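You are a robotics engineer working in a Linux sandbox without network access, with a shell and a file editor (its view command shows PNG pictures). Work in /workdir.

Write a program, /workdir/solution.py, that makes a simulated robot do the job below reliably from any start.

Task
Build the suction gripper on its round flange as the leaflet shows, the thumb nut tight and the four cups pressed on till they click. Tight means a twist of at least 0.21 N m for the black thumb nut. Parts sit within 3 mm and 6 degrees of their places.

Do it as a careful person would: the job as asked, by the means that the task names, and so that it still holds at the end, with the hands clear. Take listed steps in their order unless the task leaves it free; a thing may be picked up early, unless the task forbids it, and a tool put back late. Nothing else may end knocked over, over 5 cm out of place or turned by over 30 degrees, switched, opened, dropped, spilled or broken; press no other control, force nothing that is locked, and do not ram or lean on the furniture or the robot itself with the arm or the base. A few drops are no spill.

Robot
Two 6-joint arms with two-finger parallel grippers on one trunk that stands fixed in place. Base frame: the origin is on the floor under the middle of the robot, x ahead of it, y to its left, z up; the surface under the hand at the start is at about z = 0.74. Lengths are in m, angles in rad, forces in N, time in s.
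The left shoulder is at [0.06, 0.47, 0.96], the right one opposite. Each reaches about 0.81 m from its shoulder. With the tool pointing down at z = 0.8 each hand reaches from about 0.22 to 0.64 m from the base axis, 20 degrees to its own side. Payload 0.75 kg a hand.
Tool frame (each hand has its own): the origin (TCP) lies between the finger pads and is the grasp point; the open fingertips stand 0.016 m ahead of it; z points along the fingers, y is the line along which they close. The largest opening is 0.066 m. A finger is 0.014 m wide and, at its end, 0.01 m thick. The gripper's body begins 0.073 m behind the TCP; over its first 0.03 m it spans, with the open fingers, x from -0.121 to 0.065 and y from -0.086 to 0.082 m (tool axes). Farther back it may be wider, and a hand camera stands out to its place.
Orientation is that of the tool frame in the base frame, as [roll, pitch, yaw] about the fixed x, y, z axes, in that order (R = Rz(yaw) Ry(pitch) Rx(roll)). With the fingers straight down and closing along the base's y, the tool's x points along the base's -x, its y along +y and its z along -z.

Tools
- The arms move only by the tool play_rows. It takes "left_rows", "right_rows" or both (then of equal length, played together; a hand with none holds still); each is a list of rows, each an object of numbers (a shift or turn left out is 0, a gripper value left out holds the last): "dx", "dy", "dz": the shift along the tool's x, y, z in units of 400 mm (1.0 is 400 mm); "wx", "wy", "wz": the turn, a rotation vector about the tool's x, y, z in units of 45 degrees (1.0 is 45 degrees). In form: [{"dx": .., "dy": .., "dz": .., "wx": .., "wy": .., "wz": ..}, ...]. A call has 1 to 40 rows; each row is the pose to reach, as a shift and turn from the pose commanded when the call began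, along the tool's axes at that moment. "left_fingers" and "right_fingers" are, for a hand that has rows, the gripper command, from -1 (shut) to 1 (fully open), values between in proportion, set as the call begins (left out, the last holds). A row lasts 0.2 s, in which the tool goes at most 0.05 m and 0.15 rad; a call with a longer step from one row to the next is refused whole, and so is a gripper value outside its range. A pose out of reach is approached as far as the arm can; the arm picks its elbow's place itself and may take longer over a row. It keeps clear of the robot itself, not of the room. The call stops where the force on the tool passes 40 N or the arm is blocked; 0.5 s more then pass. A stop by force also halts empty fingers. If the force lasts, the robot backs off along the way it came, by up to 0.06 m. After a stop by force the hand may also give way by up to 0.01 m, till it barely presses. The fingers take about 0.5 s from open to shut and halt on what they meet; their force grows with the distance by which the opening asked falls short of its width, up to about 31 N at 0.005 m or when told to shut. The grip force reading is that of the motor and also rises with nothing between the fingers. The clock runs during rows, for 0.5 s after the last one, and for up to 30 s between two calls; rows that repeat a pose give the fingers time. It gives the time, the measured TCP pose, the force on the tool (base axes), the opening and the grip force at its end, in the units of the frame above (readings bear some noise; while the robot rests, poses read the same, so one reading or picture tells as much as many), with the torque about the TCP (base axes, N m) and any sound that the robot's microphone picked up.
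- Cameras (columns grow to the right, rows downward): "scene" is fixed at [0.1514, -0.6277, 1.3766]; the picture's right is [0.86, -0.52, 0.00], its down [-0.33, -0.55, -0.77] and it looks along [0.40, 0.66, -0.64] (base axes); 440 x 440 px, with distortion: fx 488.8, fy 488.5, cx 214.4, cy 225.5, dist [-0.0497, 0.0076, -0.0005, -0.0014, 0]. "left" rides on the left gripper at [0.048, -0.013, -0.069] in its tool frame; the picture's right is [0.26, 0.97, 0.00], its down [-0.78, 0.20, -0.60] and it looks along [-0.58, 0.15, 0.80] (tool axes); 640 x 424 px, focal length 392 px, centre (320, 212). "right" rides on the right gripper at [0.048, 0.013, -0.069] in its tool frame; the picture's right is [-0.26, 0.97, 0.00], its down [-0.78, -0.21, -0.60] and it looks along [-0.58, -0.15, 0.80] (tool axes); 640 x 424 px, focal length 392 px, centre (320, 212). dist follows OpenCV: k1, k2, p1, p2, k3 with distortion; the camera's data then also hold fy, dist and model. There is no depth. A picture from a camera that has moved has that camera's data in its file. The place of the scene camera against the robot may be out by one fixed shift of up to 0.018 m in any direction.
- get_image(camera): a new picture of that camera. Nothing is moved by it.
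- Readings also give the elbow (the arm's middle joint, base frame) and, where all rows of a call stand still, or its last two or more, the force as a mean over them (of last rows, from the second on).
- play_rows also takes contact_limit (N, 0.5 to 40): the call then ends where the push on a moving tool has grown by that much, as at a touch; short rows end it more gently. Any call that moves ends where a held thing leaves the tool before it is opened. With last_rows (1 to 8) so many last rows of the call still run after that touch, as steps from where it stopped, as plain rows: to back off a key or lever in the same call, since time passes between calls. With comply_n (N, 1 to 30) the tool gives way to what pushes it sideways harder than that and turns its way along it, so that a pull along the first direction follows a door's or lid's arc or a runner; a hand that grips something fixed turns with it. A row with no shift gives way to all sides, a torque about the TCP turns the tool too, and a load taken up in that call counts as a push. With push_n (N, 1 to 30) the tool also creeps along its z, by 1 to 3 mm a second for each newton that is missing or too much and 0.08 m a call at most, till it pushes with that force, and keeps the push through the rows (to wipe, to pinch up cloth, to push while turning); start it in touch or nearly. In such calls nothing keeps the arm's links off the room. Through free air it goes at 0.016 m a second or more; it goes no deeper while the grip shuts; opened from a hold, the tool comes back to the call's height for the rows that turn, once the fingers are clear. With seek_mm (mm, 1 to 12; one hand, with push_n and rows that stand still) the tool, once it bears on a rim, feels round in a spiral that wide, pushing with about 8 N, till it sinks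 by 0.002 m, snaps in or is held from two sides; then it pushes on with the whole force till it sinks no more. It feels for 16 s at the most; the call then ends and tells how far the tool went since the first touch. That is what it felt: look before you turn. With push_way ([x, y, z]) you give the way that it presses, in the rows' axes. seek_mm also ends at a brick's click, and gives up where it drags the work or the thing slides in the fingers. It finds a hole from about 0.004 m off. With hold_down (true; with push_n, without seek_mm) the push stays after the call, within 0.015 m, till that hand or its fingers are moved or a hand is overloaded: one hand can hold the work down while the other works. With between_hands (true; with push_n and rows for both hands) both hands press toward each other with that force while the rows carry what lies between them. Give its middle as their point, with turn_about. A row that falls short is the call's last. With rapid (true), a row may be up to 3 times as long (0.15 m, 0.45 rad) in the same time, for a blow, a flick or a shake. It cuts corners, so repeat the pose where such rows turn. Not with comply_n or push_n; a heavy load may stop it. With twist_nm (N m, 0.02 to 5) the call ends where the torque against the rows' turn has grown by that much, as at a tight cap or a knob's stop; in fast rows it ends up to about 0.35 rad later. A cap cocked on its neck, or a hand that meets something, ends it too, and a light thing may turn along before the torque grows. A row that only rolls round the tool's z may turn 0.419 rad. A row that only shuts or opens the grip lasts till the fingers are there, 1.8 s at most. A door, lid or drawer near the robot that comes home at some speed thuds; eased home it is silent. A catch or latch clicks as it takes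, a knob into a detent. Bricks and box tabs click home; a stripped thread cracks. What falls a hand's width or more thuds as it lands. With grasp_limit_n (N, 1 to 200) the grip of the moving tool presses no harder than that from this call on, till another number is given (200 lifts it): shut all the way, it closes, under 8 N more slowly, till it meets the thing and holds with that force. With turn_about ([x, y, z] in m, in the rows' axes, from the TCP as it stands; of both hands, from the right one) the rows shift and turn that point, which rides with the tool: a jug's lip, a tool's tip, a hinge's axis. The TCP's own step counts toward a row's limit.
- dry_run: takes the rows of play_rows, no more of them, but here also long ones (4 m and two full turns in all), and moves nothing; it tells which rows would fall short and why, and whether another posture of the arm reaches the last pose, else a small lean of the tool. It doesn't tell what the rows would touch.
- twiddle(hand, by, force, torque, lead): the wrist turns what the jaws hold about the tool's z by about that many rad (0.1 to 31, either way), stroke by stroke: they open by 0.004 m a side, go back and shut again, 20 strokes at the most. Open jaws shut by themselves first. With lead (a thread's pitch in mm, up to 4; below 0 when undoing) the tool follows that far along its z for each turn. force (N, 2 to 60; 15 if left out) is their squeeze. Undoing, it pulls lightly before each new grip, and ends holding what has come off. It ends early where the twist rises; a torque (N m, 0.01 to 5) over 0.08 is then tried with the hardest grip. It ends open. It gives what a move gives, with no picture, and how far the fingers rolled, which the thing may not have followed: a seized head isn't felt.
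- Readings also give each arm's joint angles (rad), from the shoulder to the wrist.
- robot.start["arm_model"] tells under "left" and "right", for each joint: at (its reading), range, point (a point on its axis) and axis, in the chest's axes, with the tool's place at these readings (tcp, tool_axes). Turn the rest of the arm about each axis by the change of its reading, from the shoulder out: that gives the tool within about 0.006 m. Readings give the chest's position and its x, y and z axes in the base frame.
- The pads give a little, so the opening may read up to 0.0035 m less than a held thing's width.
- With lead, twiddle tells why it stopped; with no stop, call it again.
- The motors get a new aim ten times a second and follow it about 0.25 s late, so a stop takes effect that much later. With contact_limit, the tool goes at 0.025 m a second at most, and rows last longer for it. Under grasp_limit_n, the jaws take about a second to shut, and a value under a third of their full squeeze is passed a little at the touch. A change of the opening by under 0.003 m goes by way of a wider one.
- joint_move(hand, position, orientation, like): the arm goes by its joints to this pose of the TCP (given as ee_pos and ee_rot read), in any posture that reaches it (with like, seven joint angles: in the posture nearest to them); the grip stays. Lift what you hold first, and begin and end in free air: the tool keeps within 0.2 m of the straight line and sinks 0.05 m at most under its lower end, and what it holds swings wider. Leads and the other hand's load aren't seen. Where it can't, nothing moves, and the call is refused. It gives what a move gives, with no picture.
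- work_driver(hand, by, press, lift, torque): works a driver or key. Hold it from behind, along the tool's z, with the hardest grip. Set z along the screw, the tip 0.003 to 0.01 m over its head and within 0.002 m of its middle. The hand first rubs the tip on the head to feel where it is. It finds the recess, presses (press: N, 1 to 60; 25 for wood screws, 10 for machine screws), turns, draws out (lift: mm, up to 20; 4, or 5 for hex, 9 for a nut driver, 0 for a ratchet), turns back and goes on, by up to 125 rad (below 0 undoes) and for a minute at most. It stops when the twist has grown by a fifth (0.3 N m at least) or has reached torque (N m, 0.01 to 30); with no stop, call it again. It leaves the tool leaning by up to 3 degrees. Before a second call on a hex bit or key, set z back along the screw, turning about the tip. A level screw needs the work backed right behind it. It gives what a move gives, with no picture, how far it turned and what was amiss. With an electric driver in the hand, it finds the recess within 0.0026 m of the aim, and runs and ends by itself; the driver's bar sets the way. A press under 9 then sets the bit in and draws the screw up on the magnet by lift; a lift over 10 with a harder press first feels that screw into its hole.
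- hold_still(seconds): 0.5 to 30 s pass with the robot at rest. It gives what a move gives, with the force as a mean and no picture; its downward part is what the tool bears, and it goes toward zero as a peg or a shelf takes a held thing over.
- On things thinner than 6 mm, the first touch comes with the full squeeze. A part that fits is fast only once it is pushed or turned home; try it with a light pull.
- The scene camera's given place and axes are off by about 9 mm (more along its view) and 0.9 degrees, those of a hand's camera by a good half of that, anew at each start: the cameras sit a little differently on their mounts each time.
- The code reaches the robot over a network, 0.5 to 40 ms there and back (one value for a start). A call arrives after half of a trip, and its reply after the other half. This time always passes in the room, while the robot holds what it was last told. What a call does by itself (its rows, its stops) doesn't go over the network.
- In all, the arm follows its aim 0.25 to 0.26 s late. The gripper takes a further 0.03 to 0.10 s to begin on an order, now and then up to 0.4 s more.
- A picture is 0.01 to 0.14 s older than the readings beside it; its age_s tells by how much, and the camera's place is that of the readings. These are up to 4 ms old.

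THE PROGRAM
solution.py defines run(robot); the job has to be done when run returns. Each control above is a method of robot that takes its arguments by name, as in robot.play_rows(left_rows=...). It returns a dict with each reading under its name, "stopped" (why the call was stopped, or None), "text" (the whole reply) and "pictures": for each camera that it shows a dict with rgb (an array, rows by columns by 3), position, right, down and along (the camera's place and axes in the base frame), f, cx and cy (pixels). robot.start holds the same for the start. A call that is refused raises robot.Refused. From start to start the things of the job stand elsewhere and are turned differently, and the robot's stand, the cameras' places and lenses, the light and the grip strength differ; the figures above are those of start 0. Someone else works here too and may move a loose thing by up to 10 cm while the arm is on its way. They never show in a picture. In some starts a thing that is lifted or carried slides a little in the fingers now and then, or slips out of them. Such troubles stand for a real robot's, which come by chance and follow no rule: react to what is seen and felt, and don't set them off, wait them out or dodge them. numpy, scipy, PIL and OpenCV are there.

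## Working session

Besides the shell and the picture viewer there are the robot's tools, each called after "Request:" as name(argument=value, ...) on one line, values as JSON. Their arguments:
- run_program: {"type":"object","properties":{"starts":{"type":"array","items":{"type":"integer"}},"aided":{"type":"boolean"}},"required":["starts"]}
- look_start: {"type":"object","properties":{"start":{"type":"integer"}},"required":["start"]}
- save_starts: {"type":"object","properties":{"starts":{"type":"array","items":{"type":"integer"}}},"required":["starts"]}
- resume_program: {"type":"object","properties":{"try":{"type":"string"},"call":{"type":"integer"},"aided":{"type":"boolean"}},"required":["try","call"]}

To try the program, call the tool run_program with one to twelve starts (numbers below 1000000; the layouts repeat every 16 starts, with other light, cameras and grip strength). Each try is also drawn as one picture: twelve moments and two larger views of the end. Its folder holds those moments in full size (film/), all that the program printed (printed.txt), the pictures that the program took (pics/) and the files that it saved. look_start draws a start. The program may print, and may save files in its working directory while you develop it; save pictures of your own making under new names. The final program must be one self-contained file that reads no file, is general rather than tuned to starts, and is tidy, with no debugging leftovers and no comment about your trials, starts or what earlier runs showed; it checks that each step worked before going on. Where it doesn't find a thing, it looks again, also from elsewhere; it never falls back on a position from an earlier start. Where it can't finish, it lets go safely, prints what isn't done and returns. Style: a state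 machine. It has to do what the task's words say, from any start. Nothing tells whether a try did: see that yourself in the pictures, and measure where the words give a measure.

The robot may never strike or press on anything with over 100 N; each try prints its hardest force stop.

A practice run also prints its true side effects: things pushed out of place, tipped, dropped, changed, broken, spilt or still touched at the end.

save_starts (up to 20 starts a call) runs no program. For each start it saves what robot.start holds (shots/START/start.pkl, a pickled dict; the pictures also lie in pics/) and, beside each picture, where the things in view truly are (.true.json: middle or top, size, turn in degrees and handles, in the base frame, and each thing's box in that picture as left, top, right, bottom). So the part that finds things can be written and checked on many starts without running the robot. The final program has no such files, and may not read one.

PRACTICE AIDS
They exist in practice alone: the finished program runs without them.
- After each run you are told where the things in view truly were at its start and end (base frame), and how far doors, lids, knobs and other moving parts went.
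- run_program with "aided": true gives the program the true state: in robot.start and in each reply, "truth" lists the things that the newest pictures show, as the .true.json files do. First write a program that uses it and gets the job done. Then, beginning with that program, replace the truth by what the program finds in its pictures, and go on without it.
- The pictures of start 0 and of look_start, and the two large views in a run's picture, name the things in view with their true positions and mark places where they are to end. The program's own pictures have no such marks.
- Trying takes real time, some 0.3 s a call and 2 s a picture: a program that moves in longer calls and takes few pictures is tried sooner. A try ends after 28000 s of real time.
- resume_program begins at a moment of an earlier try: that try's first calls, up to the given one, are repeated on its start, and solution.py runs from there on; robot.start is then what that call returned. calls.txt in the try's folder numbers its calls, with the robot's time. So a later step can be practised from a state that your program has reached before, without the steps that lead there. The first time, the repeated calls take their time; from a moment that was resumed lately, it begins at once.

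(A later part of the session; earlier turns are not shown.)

```bash
cd /workdir; cat src/g_scene.py
```

```text
# ---------------------------------------------------------------- the things on the table

STANDING = np.array([20, 20, 0.3, 0.004, 0.004, 0.5])     # how far a fit may move a thing that stands on its level
LYING = np.array([20, 20, 1, 0.06, 0.06, 0.5])
ANY_WAY = np.array([20, 20, 10, 0.4, 0.4, 0.5])
SEATED = np.array([0.4, 0.4, 1.5, 0.01, 0.01, 0.01])
IN_HAND = np.array([0.7, 0.3, 1.2, 0.01, 0.08, 0.01])     # in the tool's axes
VIEW_SPREAD = np.r_[0.3, 0.3, 0.3, np.full(3, deg(0.06))]
SHAPE_SPREAD = np.r_[0.15, 0.15, 0.15, 0.006, 0.006, 0.003]
SURE = 0.42     # the support that a thing needs to count as found
STILL_THERE = 0.3       # and to count as seen again where it was
SLAB_EDGE, SLAB_HEIGHT = 196.0, 96.0    # of the robot's stand


def grid(reach, step):
    steps = np.arange(-(reach // step), reach // step + 1) * step
    return np.array([(x, y, 0.0) for x in steps for y in steps if math.hypot(x, y) <= reach * 1.1])


def softened(H, b, spread):
    """Normal equations, weakened by an error of that spread which all their data share."""
    K = np.linalg.inv(np.eye(len(b)) + H * spread ** 2)
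    return K @ H, K @ b


def support(thing, views, others, offsets=np.zeros((1, 3)), blur=0.7):
    """For each offset of the thing, how well the views bear it out; 1 at the most."""
    total = np.zeros((2, len(offsets)))
    for view in views:
        for member in thing.group:
            total += view.support(member, others, offsets, blur)
    return total[0] / (total[1] + 12)


def fit(thing, views, others, spread, reaches=(7, 5, 3, 2, 2), axes=np.eye(3), start=None):
    """Moves the thing till its edges lie on those of the pictures. The spread about the start is in those axes."""
    start, axes = thing.pose if start is None else start, np.kron(np.eye(2), axes)
    for reach in reaches:
        H = axes @ np.diag(spread ** -2.0) @ axes.T
        b = H @ gap(start, thing.pose)
        for view in views:
            for member in thing.group:
                match = view.match(view.facing(member, others), member.pose, reach)
                dH, db = softened(*view.equations(match, member.pose, reach / 4), SHAPE_SPREAD * 2)
                A = carry(thing.pose[:3, 3], member.pose[:3, 3])
                H, b = H + A.T @ dH @ A, b + A.T @ db
        thing.put(nudged(thing.pose, -np.linalg.solve(H, b)))


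def snap_to(thing, views, others, offsets, turns):
    """Puts the thing at the best of these offsets and turns; the smaller ones win a near tie."""
    start, best = thing.pose, (-1.0, thing.pose)
    for turn in turns:
        thing.put(nudged(start, np.r_[0, 0, 0, turn]))
        scores = support(thing, views, others, offsets, 2.0) * (1 - 0.3 * min(norm(turn), 0.2))
        scores *= 1 - 0.15 * np.minimum(norm(offsets, axis=1) / 12, 1)
        best = max(best, (scores.max(), shifted(thing.pose, offsets[scores.argmax()])), key=lambda pair: pair[0])
    thing.put(best[1])


def refit(thing, views, others, slides, spread, axes=np.eye(3), margin=0.15):
    """Fits the thing from where it is and from the likeliest of the slides, which has to do better by the margin.

    Returns the slide that was taken.
    """
    start, fits = thing.pose, []
    likeliest = slides[np.argmax(support(thing, views, others, slides @ axes.T, 2.0) / (1 + slides[:, 0] ** 2 / 30))]
    for slide, handicap in ((np.zeros(3), 0.0), (likeliest, margin)):
        thing.put(shifted(start, axes @ slide))
        fit(thing, views, others, spread, axes=axes)
        fits.append((support(thing, views, others)[0] - handicap, thing.pose, slide))
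    log('    refit', likeliest, '%.2f %.2f' % (fits[0][0], fits[1][0] + margin))  # dev
    _, best, slide = max(fits, key=lambda entry: entry[0])
    thing.put(best)
    return slide


def attitudes(kind, tips):
    """The rotations worth trying for a thing that is tipped by one of these angles."""
    shape = SHAPES[kind]
    for tip in tips:
        if shape.period:
            step = 7.0 / shape.radius if tip == 0 else deg(15)
            leans = [np.eye(3)] if tip == 0 else [rot_x(deg(tip)), rot_y(deg(tip))]
            turns = np.arange(0, shape.period if tip in (0, 180) else 2 * math.pi, step)
        else:
            leans = [rot_x(deg(tip))]
            turns = [0.0] if tip in (0, 180) else np.arange(0, 2 * math.pi, deg(20))
        yield from (rot_z(turn) @ lean for turn in turns for lean in leans)


def resting(kind, R, xy, level):
    """The pose with this rotation whose middle is over xy and whose lowest point is on the level."""
    shape = SHAPES[kind]
    return pose(R, np.r_[xy - (R @ shape.middle)[:2], level - (shape.skin @ R[2]).min()])


class Scene:
    """What is known of the table: the things on it, where it is free, and the arms' errors."""

    def __init__(self, arms):
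        self.arms = arms
        self.things = []
        self.open = np.ones(CHART_SIZE[::-1], bool)     # the cells of the chart where parts can be
        self.heights = np.zeros(CHART_SIZE[::-1])       # of what stands around the work place

    def all(self, kind):
        return [thing for thing in self.things if thing.kind == kind]

    def missing(self):
        return [kind for kind, looks in KINDS.items() if len(self.all(kind)) < looks.count]

    def floor(self, points, margin=2.5):
        """The height of the table under the points, or of the board where that lies within the margin."""
        levels = np.full(len(points), TABLE)
        for board in self.all("board"):
            levels += 8 * (board.distance(points * (1, 1, 0) + UP * (TABLE + 4)) < margin)
        return levels

    def level(self, xy):
        return self.floor(np.r_[xy, 0][None], 0.5)[0]

    def room(self, points, ignored=()):
        """How far the points keep from the things and from what stands around; the floor doesn't count."""
        cells = np.clip(np.rint((points[:, :2] - CHART_FROM) / CELL), 0, np.array(CHART_SIZE) - 1).astype(int)
        heights = self.heights[cells[:, 1], cells[:, 0]]
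        best = np.min((points[:, 2] - TABLE - heights)[heights > 0] / 2, initial=40.0)
        for thing in self.things:
            near = norm(points - thing.middle, axis=1) < thing.shape.size + best
            if near.any() and thing not in ignored:
                best = min(best, thing.distance(points[near], thing.kind == "board").min())
        return best

    def study(self, views):
        """Calibrates the arms and finds the things, from the views of a first look round."""
        for arm in self.arms.values():
            arm.find_mount([view for view in views if view.side == arm.side])
        self.align_roughly(views)
        self.map_table(views)
        for kind in ("board", "flange", "frame", "gasket", "cup"):
            self.search(kind, views, rough=True)
        self.calibrate(views)
        self.things = []
        self.map_table(views)
        for kind in KINDS:
            self.search(kind, views)
        self.calibrate(views, (3, 2, 2))
        self.map_heights(views)

    # calibration

    def adjust(self, H, b):
        """Adds what is known of the arms beforehand to the normal equations, solves them and corrects the arms."""
        spans = {side: slice(17 * k, 17 * k + 17) for k, side in enumerate(self.arms)}
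        for side, arm in self.arms.items():
            H[spans[side], spans[side]] += arm.certainty
            b[spans[side]] += arm.certainty @ (arm.errors - arm.expected)
        step = -np.linalg.solve(H, b)
        for side, arm in self.arms.items():
            arm.errors = arm.errors + step[spans[side]]
        return step[34:]

    def camera_slopes(self, view, size):
        J, first = np.zeros((6, size)), 17 * list(self.arms).index(view.side)
        J[:, first:first + 17] = self.arms[view.side].sensitivity(view.joints)
        return J

    def place(self, views):
        for view in views:
            self.arms[view.side].place(view)

    def align_roughly(self, views):
        """Corrects the arms till like patches of colour in different views fall on the same spots."""
        self.place(views)
        blobs = [(view, kind, uv) for view in views for kind in KINDS if kind != "board" for uv in view.blobs(kind)]
        pairs = [(i, j) for i, a in enumerate(blobs) for j, b in enumerate(blobs[:i])
                 if a[1] == b[1] and a[0] is not b[0]]
        for scale in (40, 30, 20, 14, 10, 7, 5, 4):
            slopes = {view: self.camera_slopes(view, 34) for view in views}
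            spots, Js = [], []
            for view, kind, uv in blobs:
                spots.append(view.on_level(uv, TABLE + KINDS[kind].level))
                ray = spots[-1] - view.eye
                Js.append(np.c_[np.eye(2), -ray[:2] / ray[2]] @ carry(view.eye, spots[-1])[:3] @ slopes[view])
            H, b = np.zeros((34, 34)), np.zeros(34)
            for i, j in pairs:
                error, J = (spots[i] - spots[j])[:2], Js[i] - Js[j]
                weight = 1 / (1 + error @ error / scale ** 2) ** 2 / (scale * 2 * KINDS[blobs[i][1]].count)
                H, b = H + weight * J.T @ J, b + weight * J.T @ error
            self.adjust(H, b)
            self.place(views)

    def calibrate(self, views, reaches=(8, 6, 4, 3, 2)):
        """Fits the arms' errors, the things and the views together to the edges."""
        size = 34 + 6 * (len(self.things) + len(views))
        for reach in reaches:
            H, b = np.zeros((size, size)), np.zeros(size)
            spans = {item: slice(34 + 6 * k, 40 + 6 * k) for k, item in enumerate(self.things + views)}
            for thing in self.things:
                H[spans[thing], spans[thing]] += np.diag((ANY_WAY if thing.tipped else STANDING) ** -2.0)
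                if not thing.tipped:
                    error = np.r_[0, 0, thing.pose[2, 3] - self.level_of(thing), np.cross(UP, thing.pose[:3, 2])]
                    b[spans[thing]] += error / STANDING ** 2
            for view in views:
                H[spans[view], spans[view]] += np.diag(VIEW_SPREAD ** -2)
                b[spans[view]] += view.slip / VIEW_SPREAD ** 2
                camera = self.camera_slopes(view, size)
                camera[:, spans[view]] = np.eye(6)
                for thing in filter(view.sees, self.things):
                    match = view.match(view.facing(thing, self.things), thing.pose, reach)
                    dH, db = softened(*view.equations(match, thing.pose, reach / 4), SHAPE_SPREAD)
                    J = -carry(view.eye, thing.pose[:3, 3]) @ camera
                    J[:, spans[thing]] = np.eye(6)
                    H, b = H + J.T @ dH @ J, b + J.T @ db
            steps = self.adjust(H, b).reshape(-1, 6)
            for thing, step in zip(self.things, steps):
                thing.pose = nudged(thing.pose, step)
            for view, step in zip(views, steps[len(self.things):]):
                view.slip = view.slip + step
            self.place(views)

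    def level_of(self, thing):
        return TABLE if thing.kind == "board" else self.level(thing.pose[:2, 3])

    # finding

    def chart(self, views, colour, z, known=(), unseen=0.0):
        """For each cell, the share of the views that show the colour there, leaving out known things."""
        total = np.zeros(CHART_SIZE[::-1] + (2,), np.float32)
        for view in views:
            clear = ~view.blind & ~view.silhouettes(known, 3)
            total += view.from_above(np.dstack([clear & view.coloured(colour), clear]), z)
        return (total[..., 0] + 0.1 * unseen) / (total[..., 1] + 0.1)

    def map_table(self, views):
        """Wide stretches without any mat are the leaflet, the floor or someone else's place."""
        other = (self.chart(views, "mat", TABLE) < 0.25).astype(np.uint8)
        wide = cv2.morphologyEx(other, cv2.MORPH_OPEN, np.ones((71, 71), np.uint8))
        for _ in range(6):
            wide = cv2.dilate(wide, np.ones((5, 5), np.uint8)) & other
        self.open = cv2.dilate(wide, np.ones((5, 5), np.uint8)) == 0

    def map_heights(self, views):
        """The leaflet rises from its front edge, and what isn't mat to the far sides is someone else's."""
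        behind = np.maximum.accumulate(~self.open & (CHART_X > 540), axis=1)
        heights = np.minimum(np.cumsum(behind, axis=1) * CELL * math.tan(deg(60)), 280)
        strange = (self.chart(views, "mat", TABLE, self.things, 1.0) < 0.25) & (np.abs(CHART_Y) > 450)[:, None]
        heights = np.maximum(heights, 70 * cv2.morphologyEx(strange.astype(np.uint8), cv2.MORPH_OPEN, np.ones((5, 5))))
        self.heights = cv2.dilate(heights, np.ones((5, 5)))
        self.heights[:, CHART_X < SLAB_EDGE] = SLAB_HEIGHT

    def track(self, thing, views, reach=12.0, turn=0.15):
        """Finds a thing again near where it was. Returns whether it is there."""
        start = thing.pose
        step = 5 / thing.shape.radius if thing.shape.period or thing.tipped else 1.0
        turns = UP * np.arange(-(turn // step), turn // step + 1)[:, None] * step
        snap_to(thing, views, self.things, grid(reach, 1.5 + reach / 50), turns)
        fit(thing, views, self.things, LYING if thing.tipped else STANDING)
        if support(thing, views, self.things)[0] < STILL_THERE / (2 if thing.faint else 1):
            thing.put(start)
            return False
        return True

    def follow_up(self, thing, views, reach=12.0, turn=0.15):
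        """Like track, for a thing that has to show clearly."""
        start = thing.pose
        if self.track(thing, views, reach, turn) and support(thing, views, self.things)[0] > SURE:
            return True
        thing.put(start)
        return False

    def regain(self, thing, views):
        """Finds a thing again, with all that is on it, even if it has slid or turned far. Returns whether it was found."""
        start, top = thing.pose, max(thing.group, key=lambda member: member.shape.radius)
        if self.follow_up(thing, views) and support(thing, views, self.things)[0] > 0.6:
            return True
        thing.put(start)
        middle = top.middle[:2]
        for xy in [middle] + self.spots(top.kind, views, 3, top.pose[2, 3] - TABLE, thing.group):
            thing.put(shifted(start, np.r_[xy - middle, 0]))
            if self.follow_up(thing, views, 16, math.pi):
                return True
        thing.put(start)
        return False

    def fit_frame(self, views):
        """The mounted frame has some play on the pins."""
        for frame in self.all("flange")[0].riders:
            if frame.kind == "frame":
                fit(frame, views, self.things, STANDING, (3, 2, 2))

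    def height_over(self, thing, views, most):
        """How far the thing is above where it is thought to be; infinite if it isn't seen there at all."""
        start = thing.pose
        refit(thing, views, self.things, UP * np.arange(2.0, most)[:, None], SEATED, margin=0.05)
        height, seen = thing.pose[2, 3] - start[2, 3], support(thing, views, self.things)[0] > STILL_THERE
        log('    height', gap(start, thing.pose), 'sup %.2f' % support(thing, views, self.things)[0])  # dev
        return height if seen else math.inf

    def spots(self, kind, views, most, height=0.0, ignored=()):
        """The likeliest places for a thing of that kind at that height, by its colour."""
        looks = KINDS[kind]
        known = [thing for thing in self.things if (thing.kind != "board" or kind == "rest") and thing not in ignored]
        radius = math.sqrt(looks.area / math.pi) / CELL
        likely = np.zeros(CHART_SIZE[::-1], np.float32)
        for level in (looks.level, looks.level + 8, 7) if kind == "pin" else (looks.level,):
            chart = self.chart(views, looks.colour, TABLE + height + level, known)
            patch = cv2.GaussianBlur(chart * self.open, (0, 0), 0.7 * radius)
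            likely = np.maximum(likely, patch - cv2.GaussianBlur(chart, (0, 0), 1.6 * radius + 2))
        likely *= self.open & (self.heights < 15) & (np.abs(CHART_Y) < 520)[:, None] & (CHART_X < 700)
        found = []
        while len(found) < most and likely.max() > 0.04:
            found.append(cv2.minMaxLoc(likely)[3])
            cv2.circle(likely, found[-1], int(1.5 * radius + 2), 0, -1)
        return [CHART_FROM + CELL * np.array(cell) for cell in found]

    def try_at(self, kind, xy, views, tips, blur=0.7):
        """The thing of that kind near xy that the views bear out best, and its support."""
        shape, level = SHAPES[kind], TABLE if kind == "board" else self.level(xy)
        offsets = grid(5 + shape.radius / 4, 1.5 + shape.radius / 40)
        guesses = [Thing(kind, resting(kind, R, xy, level), R[2, 2] < 1) for R in attitudes(kind, tips)]
        views = sorted((v for v in views if v.sees(guesses[0])), key=lambda v: norm(v.eye - guesses[0].middle))[:6]
        scores = [support(guess, views[:4], self.things, offsets, 2.0) for guess in guesses]
        best = (None, -1.0)
        for k in np.argsort([-score.max() for score in scores])[:2 if tips == (0,) else 5]:
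            guess = guesses[k]
            guess.pose = shifted(guess.pose, offsets[scores[k].argmax()])
            fit(guess, views, self.things, ANY_WAY if guess.tipped else STANDING)
            best = max(best, (guess, support(guess, views, self.things, blur=blur)[0]), key=lambda pair: pair[1])
        return best

    def search(self, kind, views, rough=False):
        """Looks for the missing things of that kind, upright ones first, and adds those that it finds."""
        looks = KINDS[kind]
        while len(self.all(kind)) < looks.count:
            before = len(self.things)
            spots = self.spots(kind, views, looks.count - len(self.all(kind)) + (0 if rough else 5))
            found = []
            for xy in spots:
                found.append(self.try_at(kind, xy, views, (0,), 2.0 if rough else 0.7))
                self.admit(*found[-1], 0.2 if rough else looks.clear)
                if len(self.all(kind)) == looks.count:
                    return
            if len(self.things) > before:
                continue
            for xy in spots[:3] if looks.tips and not rough else ():
                thing, score = self.try_at(kind, xy, views, looks.tips)
                found.append((thing, score - 0.12))
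                if score > looks.clear + 0.12:
                    break
            if not found or not self.admit(*max(found, key=lambda pair: pair[1]), SURE):
                return

    def admit(self, thing, score, needed):
        """Adds the thing if it is borne out well enough and lies neither in another nor in the table."""
        crowds = any(other.distance(thing.middle[None])[0] < 1 for other in self.things if other.kind != "board")
        if score < needed or crowds or thing.skin[:, 2].min() < TABLE - 3:
            return False
        self.things.append(thing)
        return True
```

```bash
cd /workdir; export OMP_NUM_THREADS=1 OPENBLAS_NUM_THREADS=1; cat dev/snaps.py; python3 dev/snaps.py 023_start48 31,38,35,36,59,60 3 0.8
```

```text
from core import *
import sys
sel=[load_snap(sys.argv[1],int(k)) for k in sys.argv[2].split(',')]
raw=len(sys.argv)>5
tile([v.rgb if raw else overlay(v,t) for v,t in sel],int(sys.argv[3]),float(sys.argv[4]) if len(sys.argv)>4 else .8)
```

View /workdir/pics/a.png

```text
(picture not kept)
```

```bash
cd /workdir; cat src/h_plan.py
```

```text
# ---------------------------------------------------------------- grasps and where they fit


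def patch(x0, x1, y0, y1, z, spacing):
    xs, ys = (np.linspace(a, b, 2 + int((b - a) / spacing)) for a, b in ((x0, x1), (y0, y1)))
    return np.array([(x, y, z) for x in xs for y in ys])


FINGER_POINTS = np.vstack([
    patch(np.interp(z, (-58, 16.2), (-28.4, -1.6)), np.interp(z, (-58, 16.2), (23, 8.3)),
          np.interp(z, (-58, 16.2), (7.4, 0)), np.interp(z, (-58, 16.2), (34.7, 2)), z, 4 + (16 - z) / 6)
    for z in (16.2, 12, 7, 1, -6, -14, -24, -35, -46, -58)])
BODY_POINTS = np.vstack([patch(-121, 65, -86, 86, -73, 16), outline(-121, 65, -86, 86, -103, 25)[:, :3],
                         patch(28, 66, -36, 36, -57, 14)] + [ring(0, 0, z, 55, 25)[:, :3] for z in (-150, -200, -240)])
FARTHEST_WRIST = 594.0
LEAST_ROOM = 1.5
SHOVE = 40.0
LIFTS_WITHIN = 535.0        # the leverage up to which a shoulder can raise the flange
FLANGE_WEIGHT = 5.2
EASY, HARD = 7.0, 20.0      # costs: of an errand that needs no second thought, and of one that is a last resort


def hand_points(opening):
    return np.vstack([*both_fingers(FINGER_POINTS, opening), BODY_POINTS])


@dataclass(eq=False)
class Grasp:
    hold: np.ndarray    # the thing's pose in the tool frame
    width: float
    cost: float         # what speaks against it
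    exact: bool         # whether the thing can be mounted in this grasp
    give: float         # by how much the fingers may stop short

    def fits(self, opening):
        return -3.5 < opening - self.width < 1.5


def grasps(spot, pad, width, slants, steepest, cost=0.0, turn=0.0, give=2.0):
    """Grasps with a spot of the thing at the pad point, the hand slanting by these angles about its closing line."""
    found = []
    for slant in slants:
        R = rot_z(turn) @ rot_y(deg(slant)) @ DOWN
        found.append(Grasp(inv(pose(R, spot - R @ pad)), width, cost, abs(slant) <= steepest, give))
    return found


SLANTS = np.arange(-60, 61, 7.5)
GRASPS = {
    "pin": grasps((0, 0, 20.5), (3.3, 0, 13.7), 7.8, SLANTS, 53, give=3.2)
    + grasps((0, 0, 15), (3.3, 0, 13.7), 7.8, (-90, -70, 70, 90), -1, 1.0),
    "gasket": [grasp for x in (0, -14, 14, -29, 29) for grasp in
               grasps((x, 0, 1.5), (3.3, 0, 15.5), 33.6, SLANTS[2:-2], 23 - abs(x), abs(x) / 15, give=3.0)],
    "frame": [grasp for x in (0, -18, 18) for grasp in
              grasps((x, 0, 6), (3.3, 0, 13), 31.8, SLANTS[2:-2], 15 - abs(x), abs(x) / 12)]
    + [grasp for y in (-36, -28, 28, 36) for grasp in
       grasps((55, y, 6), (3.3, 0, 13), 19.8, SLANTS[2:-2], -1, abs(y) / 10, deg(90))],
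    "washer": grasps((0, 0, 1.5), (3.3, 0, 15.5), 24, SLANTS, 23, give=3.0),
    "nut": grasps((0, 0, 7.5), (3, 0, 12), 31.6, SLANTS, 30)
    + grasps((0, 0, 9), (3, 0, 12), 31.6, np.r_[120:241:7.5], -1, 1.0),
    "cup": grasps((0, 0, 27), (2, 0, 3), 31, SLANTS, 38, give=5.0)
    + grasps((0, 0, 6), (3.3, 0, 13), 16.7, np.r_[120:241:7.5], -1, 1.0),
    "flange": grasps((0, 0, 28), (2, 0, 6), 39.8, SLANTS[2:-2], -1)
    + [grasp for turn in range(30, 180, 30) for grasp in
       grasps((0, 0, 62), (3.3, 0, 11), 7.4, SLANTS[2:-2], -1, 4.0, deg(turn))],
}
SCREWING = grasps((0, 0, 10), (0, 0, 12), 31.6, [0], 0)[0]      # the nut is on the axis that the hand rolls about
BOTH_WAYS_UP = ("pin", "gasket", "washer")
ON_ITS_SIDE = {"pin": deg(90), "nut": deg(90), "cup": deg(100)}     # how far a thing is tilted to be laid down
ALL_ROUND = np.arange(0, 2 * math.pi, deg(15))
UPRIGHT = [rot_z(turn) for turn in ALL_ROUND]


def spins(kind):
    """The turns about its own axis that leave a thing looking the same."""
    return (0, math.pi) if SHAPES[kind].period else ALL_ROUND


def flipped(kind):
    return pose(rot_y(math.pi), 2 * SHAPES[kind].middle)


def likenesses(thing):
    """All poses in which the thing would look as it does."""
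    T = thing.pose
    if not thing.shape.period:
        T = T @ pose(rot_z(math.atan2(T[2, 1], T[2, 0])))   # one of the spins is to have a level y
    ways = [T, T @ flipped(thing.kind)] if thing.kind in BOTH_WAYS_UP else [T]
    return [way @ pose(rot_z(spin)) for way in ways if len(ways) == 1 or way[2, 2] > -0.3 for spin in spins(thing.kind)]


def backed(T, distance):
    return shifted(T, -distance * T[:3, 2])


def wrist_of(arm, T):
    return T[:3, 3] - WRIST_TO_TCP * T[:3, 2] - SHOULDER[arm.side] - arm.errors[:3]


def strain(arm, T):
    """What speaks against a pose of the hand: its lean, a stretched arm, joints near their limits."""
    lean, reach = math.pi - lean_of(T), norm(wrist_of(arm, T))
    if lean > deg(56) or reach > FARTHEST_WRIST:
        return math.inf
    slack = arm.slack(T)
    if slack < 0.1:
        return math.inf
    return (lean / deg(22)) ** 2 + (max(reach - 530, 0) / 25) ** 2 + 4 * max(0.6 - slack, 0) ** 2


def drawn_in(arm, T, reach, farthest_x=math.inf):
    """The pose, brought nearer to the shoulder till the wrist is within that reach."""
    T = shifted(T, (min(farthest_x - T[0, 3], 0), 0, 0))
    while norm(wrist_of(arm, T)) > reach and norm(wrist_of(arm, T)[:2]) > 100:
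        T = shifted(T, -3 * unit(wrist_of(arm, T) * (1, 1, 0)))
    return T


def leverage(arm, T):
    """A measure of the torque that the hand and its load put on the shoulder."""
    return 0.7 * norm(wrist_of(arm, T)[:2]) + 0.3 * reach_of(arm, T[:2, 3])


def reach_of(arm, xy):
    return norm(xy - SHOULDER[arm.side][:2], axis=-1)


@dataclass
class Stance:
    """Poses of the hand and the thing, how far the fingers are to open there, and what speaks against it."""
    cost: float = math.inf
    tool: np.ndarray = None
    thing: np.ndarray = None
    opening: float = 0.0


@dataclass(eq=False)
class Seat:
    """Where a part belongs on the flange or the frame."""
    kind: str
    base: str
    place: tuple
    entry: float        # how far above its seat the part meets the hole, stud or barb
    enough: float       # how near to its seat it has to be brought before it is let go
    rests: float = 2.5  # and how near it has to lie afterwards
    part: Thing = None
    fast: bool = False  # whether the part is done with: seated, clicked on or tightened


def leaflet():
    return ([Seat("pin", "flange", (x, 0, 28), 14, 7) for x in (-HOLE_X, HOLE_X)]
            + [Seat("gasket", "flange", (0, 0, 42), 32, 8), Seat("frame", "flange", (0, 0, 46), 28, 5),
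               Seat("washer", "flange", (0, 0, 58), 16, 9), Seat("nut", "flange", (0, 0, 62), 12, 9.5, 10.5)]
            + [Seat("cup", "frame", (x, y, 25.2), 11, 0) for x, y in BARBS])


@dataclass
class Errand:
    """A thing to be taken to its seat, or else to a spot on the table; without a grasp it is shoved there."""
    cost: float = math.inf
    arm: Arm = None
    thing: Thing = None
    grasp: Grasp = None
    take: Stance = None
    seat: Seat = None
    spot: np.ndarray = None
    attitudes: list = None      # the rotations that the thing may be given there
    left: np.ndarray = None     # and its pose as planned


def cheapest(options):
    return min(options, key=lambda option: option.cost)


@contextmanager
def supposing(thing, T):
    """Puts the thing at that pose for a while, in thought."""
    start = thing.pose
    thing.put(T)
    yield
    thing.put(start)


class Planner:
    """Finds errands, and poses for them that are in reach and keep clear of everything."""

    def __init__(self, scene):
        self.scene = scene
        self.arms = list(scene.arms.values())

    def seat_pose(self, seat):
        base = self.scene.all(seat.base)[0].pose
        return pose(rot_z(heading(base[:3, 0])), apply(base, seat.place))

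    # stances

    def over_floor(self, T, opening):
        """The pose, drawn back as far as it takes to keep the fingertips off the floor; and how far that is."""
        points = apply(T, np.vstack(both_fingers(FINGER_POINTS, opening)))
        short = max((self.scene.floor(points) + 0.7 - points[:, 2]).max(), 0) / -T[2, 2]
        return backed(T, short), short

    def crowding(self, T, opening, ignored=()):
        """What speaks against the hand being at T and backing away from there."""
        points = apply(T, hand_points(opening))
        body = points[-len(BODY_POINTS):]
        room = min(self.scene.room(np.vstack([points, points - 25 * T[:3, 2]]), ignored),
                   (body[:, 2] - self.scene.floor(body)).min() - 4)
        return math.inf if room < LEAST_ROOM else max(9 - room, 0) ** 2 / 10

    def stance(self, arm, grasp, poses, bound, ignored=(), clear_by=0.0):
        """The best way to hold a thing in one of these poses, if one costs less than the bound."""
        best, tools = Stance(bound), [T @ inv(grasp.hold) for T in poses]
        for cost, k in sorted((strain(arm, T), k) for k, T in enumerate(tools)):
            for spare, back in ((16, 0), (10, 0), (6, 0), (10, 1.2)):
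                if cost >= best.cost:
                    break
                opening = min(grasp.width + spare, WIDEST)
                T, short = self.over_floor(backed(tools[k], back), opening)
                short += back
                if short <= grasp.give:
                    crowding = self.crowding(shifted(T, UP * clear_by), opening, ignored)
                    best = cheapest([best, Stance(cost + short / 3 + back + crowding, T, poses[k], opening)])
        return best if best.tool is not None else Stance()

    def taking(self, arm, thing, grasp, bound=math.inf):
        return self.stance(arm, grasp, likenesses(thing), bound)

    def mounting(self, arm, thing, grasp, seat, bound=math.inf):
        poses = [self.seat_pose(seat) @ pose(rot_z(spin)) for spin in spins(seat.kind)]
        return self.stance(arm, grasp, poses, bound, thing.group, 7.0)

    def leaving(self, arm, thing, grasp, xy, rotations, bound=math.inf):
        return self.stance(arm, grasp, [resting(thing.kind, R, xy, TABLE) for R in rotations], bound, thing.group)

    def drag(self, arm, thing, T):
        """A shift over the mat, through free room, that brings a heavy thing as near to lifting reach as may be."""
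        inward, shifts = -unit(wrist_of(arm, T) * (1, 1, 0)), [np.zeros(3)]
        for turn in np.radians([0, -20, 20, -40, 40, -60, 60]) if leverage(arm, T) > LIFTS_WITHIN else ():
            for shift in np.arange(5, 75, 5)[:, None] * (rot_z(turn) @ inward):
                skin = np.vstack([member.skin for member in thing.group]) + shift
                if self.scene.room(skin, thing.group) < 4 or self.scene.floor(skin, 4).max() > TABLE:
                    break
                shifts.append(shift)
        return min(shifts, key=lambda shift: max(leverage(arm, shifted(T, shift)), LIFTS_WITHIN) + norm(shift) / 10)

    # errands

    def direct(self, things, seats, bound=math.inf):
        """The best errand that takes one of the things to one of the seats, if one costs less than the bound."""
        best = Errand(bound)
        for grasp in sorted((g for g in GRASPS[seats[0].kind] if g.exact), key=lambda g: g.hold[2, 2]):
            for arm in self.arms:
                takes = [self.taking(arm, thing, grasp, best.cost) for thing in things]
                take, thing = min(zip(takes, things), key=lambda pair: pair[0].cost)
                for seat in seats if take.cost < best.cost else ():
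                    cost = take.cost + grasp.cost
                    cost += self.mounting(arm, thing, grasp, seat, best.cost - cost).cost
                    best = cheapest([best, Errand(cost, arm, thing, grasp, take, seat)])
        return best

    def to_spots(self, thing, arm, spots, costs, choices=(UPRIGHT,)):
        """Errands that take the thing to a few of the best spots, each of which has its cost.

        There is one for each choice of the rotations that it may be given.
        """
        takes = [(self.taking(arm, thing, grasp), grasp) for grasp in GRASPS[thing.kind]]
        takes = [(take.cost + grasp.cost + self.heft(arm, thing, take), take, grasp) for take, grasp in takes]
        takes.sort(key=lambda entry: entry[0])
        costs = costs.copy()
        for _ in range(6):
            spot = spots[costs.argmin()]
            for rotations in choices:
                best = Errand()
                for cost, take, grasp in takes:
                    cost += costs.min()
                    if cost < best.cost:
                        leave = self.leaving(arm, thing, grasp, spot, rotations, best.cost - cost)
                        errand = Errand(cost + leave.cost, arm, thing, grasp, take, None, spot, rotations, leave.thing)
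                        best = cheapest([best, errand])
                yield best
            costs[norm(spots - spot, axis=1) < 35] = math.inf

    def heft(self, arm, thing, take):
        """What speaks against lifting the thing from that stance."""
        if thing.kind != "flange" or take.tool is None:
            return 0.0
        shift = self.drag(arm, thing, take.tool)
        beyond = leverage(arm, shifted(take.tool, shift)) - LIFTS_WITHIN
        return norm(shift) / 25 + max(beyond, 0) ** 2 / 40 if beyond < 25 else math.inf

    def ease(self, thing):
        """What it costs to pick the thing up at all; where it can't be, a figure that grows with its distance."""
        bound = HARD + max(min(reach_of(arm, thing.middle[:2]) for arm in self.arms) - 560, 0) / 5
        for grasp, arm in product(GRASPS[thing.kind], self.arms):
            bound = min(bound, grasp.cost + self.taking(arm, thing, grasp, bound - grasp.cost).cost)
        return bound

    def relay(self, thing, goals, onward):
        """The best errand that puts the thing down in the open, in reach of the arm that serves the goals.

        Its cost includes what onward() tells with the thing there.
        """
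        spots, room = self.free_spots(thing)
        near = {arm: reach_of(arm, np.array(goals)).min() for arm in self.arms}
        builders = [arm for arm in self.arms if near[arm] <= max(min(near.values()), 550)]
        costs = np.where(room > 8, np.maximum(45 - room, 0) ** 2 / 400, math.inf) + np.maximum(300 - spots[:, 0], 0) / 25
        costs += np.maximum(np.min([reach_of(arm, spots) for arm in builders], 0) - 520, 0) ** 2 / 2500
        costs += norm(spots - thing.middle[:2], axis=1) / 500
        costs += np.maximum(140 - norm(spots - self.scene.all("flange")[0].middle[:2], axis=1), 0) / 15
        choices = [UPRIGHT]
        if thing.kind in ON_ITS_SIDE and lean_of(thing.pose) > deg(50):
            choices += [[rot_z(turn + half) @ rot_y(sign * ON_ITS_SIDE[thing.kind]) for half in (0, math.pi)
                         for sign in (-1, 1)] for turn in ALL_ROUND[:12:3]]
        errands = [errand for arm in self.arms for errand in self.to_spots(
            thing, arm, spots, costs + np.maximum(reach_of(arm, spots) - 520, 0) ** 2 / 2500, choices)]
        best, upside_down = Errand(), lean_of(thing.pose) > deg(120)
        for errand in sorted(errands, key=lambda errand: errand.cost)[:16]:
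            if errand.cost < best.cost:
                with supposing(thing, errand.left):
                    cost = errand.cost + (8 if upside_down and errand.attitudes is not UPRIGHT else onward())
                best = cheapest([best, replace(errand, cost=cost)])
        return best

    def bring(self, thing, seats):
        """The best errand that stands the thing where it can be mounted from."""
        return self.relay(thing, [self.seat_pose(seat)[:2, 3] for seat in seats],
                          lambda: self.direct([thing], seats, HARD).cost)

    def make_room(self, thing):
        """The best errand that takes another part out of the way of the hand that is to fetch this one."""
        best, flange, now = Errand(), self.scene.all("flange")[0], self.ease(thing)
        for other in self.scene.things:
            loose = other.kind in GRASPS and other is not thing and other not in flange.riders
            if loose and norm(other.middle - thing.middle) < 170 + other.shape.radius:
                with supposing(other, shifted(other.pose, -1000 * UP)):
                    helps = self.ease(thing) < now - 4
                if helps:
                    best = cheapest([best, self.relay(other, [flange.middle[:2]], lambda: self.ease(thing))])
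        return best

    def move_flange(self, parts, urgency=1.0):
        """An errand that takes the flange to a better place for mounting the parts, if one is worth the trouble."""
        flange = self.scene.all("flange")[0]
        spots, room = self.free_spots(flange, flange.middle[:2])
        room += max(member.shape.radius for member in flange.group) - flange.shape.radius
        reaches = {arm: reach_of(arm, spots) for arm in self.arms}
        costs = np.maximum(45 - room, 0) ** 2 / 300 + np.maximum(280 - spots[:, 0], 0) / 10
        costs += np.maximum(np.min(list(reaches.values()), 0) - 500, 0) ** 2 / 600
        costs += norm(spots - spots[-1], axis=1) / 200
        for part in parts:
            fetcher = min(self.arms, key=lambda arm: reach_of(arm, part.middle[:2]))
            costs += np.clip((reaches[fetcher] - 530) / 60, 0, 1) * urgency * max((part.shape.radius / 25) ** 2, 0.8)
        worth = np.where((costs < costs[-1] - 2) & (room > 8), costs, math.inf)
        return cheapest(errand for arm in self.arms for errand in
                        self.to_spots(flange, arm, spots, worth + np.maximum(reaches[arm] - 560, 0) ** 2 / 900))

    def shove(self, thing):
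        """The best errand that pushes the thing with the shut fingers to where it is easier to pick up."""
        best, R, now = Errand(), thing.pose[:3, :3], self.ease(thing)
        if now < EASY:
            return best
        if thing.kind not in ("pin", "cup"):
            R = turn_onto(R[:, 2], UP * np.sign(R[2, 2])) @ R
        for way in (rot_z(turn)[:, 0] for turn in ALL_ROUND):
            room = self.scene.room(np.vstack([thing.skin + way * k * SHOVE for k in (0.5, 0.75, 1)]), thing.group)
            errand = self.behind(thing, way, best.cost) if room > 2 else Errand()
            if errand.cost < best.cost:
                end = (thing.middle + way * (SHOVE - 6))[:2]
                with supposing(thing, resting(thing.kind, R, end, self.scene.level(end))):
                    onward = self.ease(thing)
                best = cheapest([best, replace(errand, cost=errand.cost + onward + max(20 - room, 0) / 3)])
        return best

    def behind(self, thing, way, bound):
        """The best shove of the thing along that way, if one costs less than the bound."""
        best, fingers = Errand(bound), np.vstack(both_fingers(FINGER_POINTS, 0))
        for arm, lean, roll, height in product(self.arms, (0, 15, 30, 38, 45), ALL_ROUND[::3], (0, 10, 17)):
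            R = arm.facing(thing.middle, deg(lean), roll)[:3, :3]
            start = pose(R, np.r_[thing.middle[:2], self.scene.level(thing.middle[:2]) + height] - R @ TIP)
            start, cost = self.over_floor(start, 0)[0], height / 10
            if cost + strain(arm, start) > best.cost or thing.distance(apply(start, fingers) + UP).min() > 0:
                continue
            while thing.distance(apply(start, fingers)).min() < 6:
                start = shifted(start, -2 * way)
            for T in (shifted(start, way * k * SHOVE) for k in (0, 0.5, 1)):
                cost += (strain(arm, T) + self.crowding(T, 0, thing.group) + self.over_floor(T, 0)[1] ** 2) / 3
            best = cheapest([best, Errand(cost, arm, thing, None, Stance(cost, start), None,
                                          (start[:3, 3] + way * SHOVE)[:2])])
        return best if best.arm else Errand()

    # ways

    def way(self, arm, goal, clearance):
        """Poses that take the hand up, that far over what is on the table, and down to the goal."""
        start = arm.tool
        twist = gap(start, goal)
        if norm(twist[:2]) < 45 and norm(twist[3:]) < 0.3 and norm(twist[:2]) < 10 + abs(twist[2]):
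            return [goal]
        line_of_flight = np.linspace(start[:2, 3], goal[:2, 3], 20)
        tops = [thing.skin[:, 2].max() for thing in self.scene.things
                if norm(line_of_flight - thing.middle[:2], axis=1).min() < thing.shape.radius + 150]
        cruise, reach = max(tops + [TABLE + 45]) + clearance, 540 if arm.load else 570
        ends = [shifted(T, UP * max(cruise - T[2, 3], 0)) for T in (start, goal)]
        return [drawn_in(arm, ends[0], FARTHEST_WRIST), drawn_in(arm, ends[0], reach, 540),
                drawn_in(arm, ends[1], reach, 540), drawn_in(arm, ends[1], FARTHEST_WRIST), goal]

    def viewpoint(self, arm, target, roll, distance):
        """A pose from which the camera has the target just ahead of the fingers, as far as the arm allows."""
        poses = []
        for lean in (-15, 0, 15, 30):
            T = arm.facing(target, deg(lean), roll)
            T = shifted(T, target - apply(T @ arm.mount(), (0, -0.2 * distance, distance)))
            T[:3, 3] = np.clip(T[:3, 3], (260, -420, TABLE + 150), (540, 420, math.inf))
            poses.append(T)
        return drawn_in(arm, min(poses, key=lambda T: max(norm(wrist_of(arm, T)), 570)), 570)

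    def free_spots(self, thing, *more):
        """Spots on the mat, and how far the thing would there be from the others."""
        spots = np.array([(x, y) for x in np.arange(265, 530, 10.0) for y in np.arange(-380, 381, 10.0)] + list(more))
        free = cv2.distanceTransform((self.scene.open & (self.scene.heights == 0)).astype(np.uint8), cv2.DIST_L2, 3)
        cells = np.rint((spots - CHART_FROM) / CELL).astype(int)
        room = free[cells[:, 1], cells[:, 0]] * CELL
        for other in self.scene.things:
            if other not in thing.group:
                shadow = cv2.convexHull(other.skin[:, :2].astype(np.float32))
                room = np.minimum(room, [-cv2.pointPolygonTest(shadow, spot, True) for spot in spots.tolist()])
        return spots, room - max(member.shape.radius for member in thing.group)
```

```bash
cd /workdir; for r in runs/01[7-9]* runs/02*; do n=$(grep -c "held thing left" $r/replies.txt 2>/dev/null); g=$(grep -c "== lift" $r/log.txt); s=$(grep -c "slipped" $r/log.txt); echo "$r left=$n lifts=$g slipped=$s thuds=$(grep -c thud $r/replies.txt)"; done; for r in runs/02*; do grep -n -B12 -A1 "  slipped" $r/log.txt | grep -E "errand|==|slipped|stopped|step" | tail -6 | cut -c1-150 | sed "s|^|$r |"; done
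```

```text
runs/017_start18 left=0 lifts=4 slipped=0 thuds=0
runs/018_start18 left=2 lifts=22 slipped=0 thuds=0
runs/019_start18 left=0 lifts=6 slipped=0 thuds=0
runs/020_start18 left=0 lifts=10 slipped=0 thuds=0
runs/020_start20 left=0 lifts=3 slipped=0 thuds=0
runs/021_start32 left=0 lifts=10 slipped=0 thuds=0
runs/021_start35 left=2 lifts=17 slipped=2 thuds=1
runs/021_start36 left=0 lifts=12 slipped=0 thuds=0
runs/021_start37 left=0 lifts=6 slipped=0 thuds=0
runs/021_start38 left=0 lifts=18 slipped=0 thuds=0
runs/021_start41 left=0 lifts=3 slipped=0 thuds=0
runs/021_start43 left=0 lifts=8 slipped=0 thuds=0
runs/021_start49 left=2 lifts=18 slipped=2 thuds=2
runs/022_start37 left=0 lifts=0 slipped=0 thuds=0
runs/022_start41 left=0 lifts=0 slipped=0 thuds=0
runs/023_start48 left=1 lifts=5 slipped=1 thuds=0
runs/023_start53 left=0 lifts=11 slipped=0 thuds=0
runs/023_start56 left=0 lifts=9 slipped=0 thuds=0
runs/023_start58 left=0 lifts=8 slipped=0 thuds=0
runs/021_start35 1316-== put_back 1035 t 2005
runs/021_start35 1317-== set_down 1035 t 2005
runs/021_start35 1318-  flight stopped stopped in row 23 (left hand): the held thing left the tool; the commanded pose is now the measured one F [-0.8 -0.7 -0.5] M [-0
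runs/021_start35 1319-== recover 1036 t 2023
runs/021_start35 1320:  slipped F [-0.8 -0.7 -0.5] M [-0.01 -0.01 -0.04] w 0.3 g 21
runs/021_start35 1321-== find 1036 t 2023
runs/021_start49 1477-  flight stopped stopped in row 6 (right hand): the held thing left the tool; the commanded pose is now the measured one F [-0.1 -0.3  0.5] M [-0
runs/021_start49 1482-== aim 1216 t 2585
runs/021_start49 1483-== align 1216 t 2585
runs/021_start49 1484-== recover 1217 t 2619
runs/021_start49 1485:  slipped F [1.4 0.  1.7] M [-0.06  0.04  0.09] w 0.0 g 17
runs/021_start49 1486-== find 1217 t 2619
runs/023_start48 312-== recover 231 t 402
runs/023_start48 313:  slipped F [ 1.2 -1.6  0.5] M [0.04 0.06 0.02] w 0.0 g 18
runs/023_start48 314-== find 235 t 408
```

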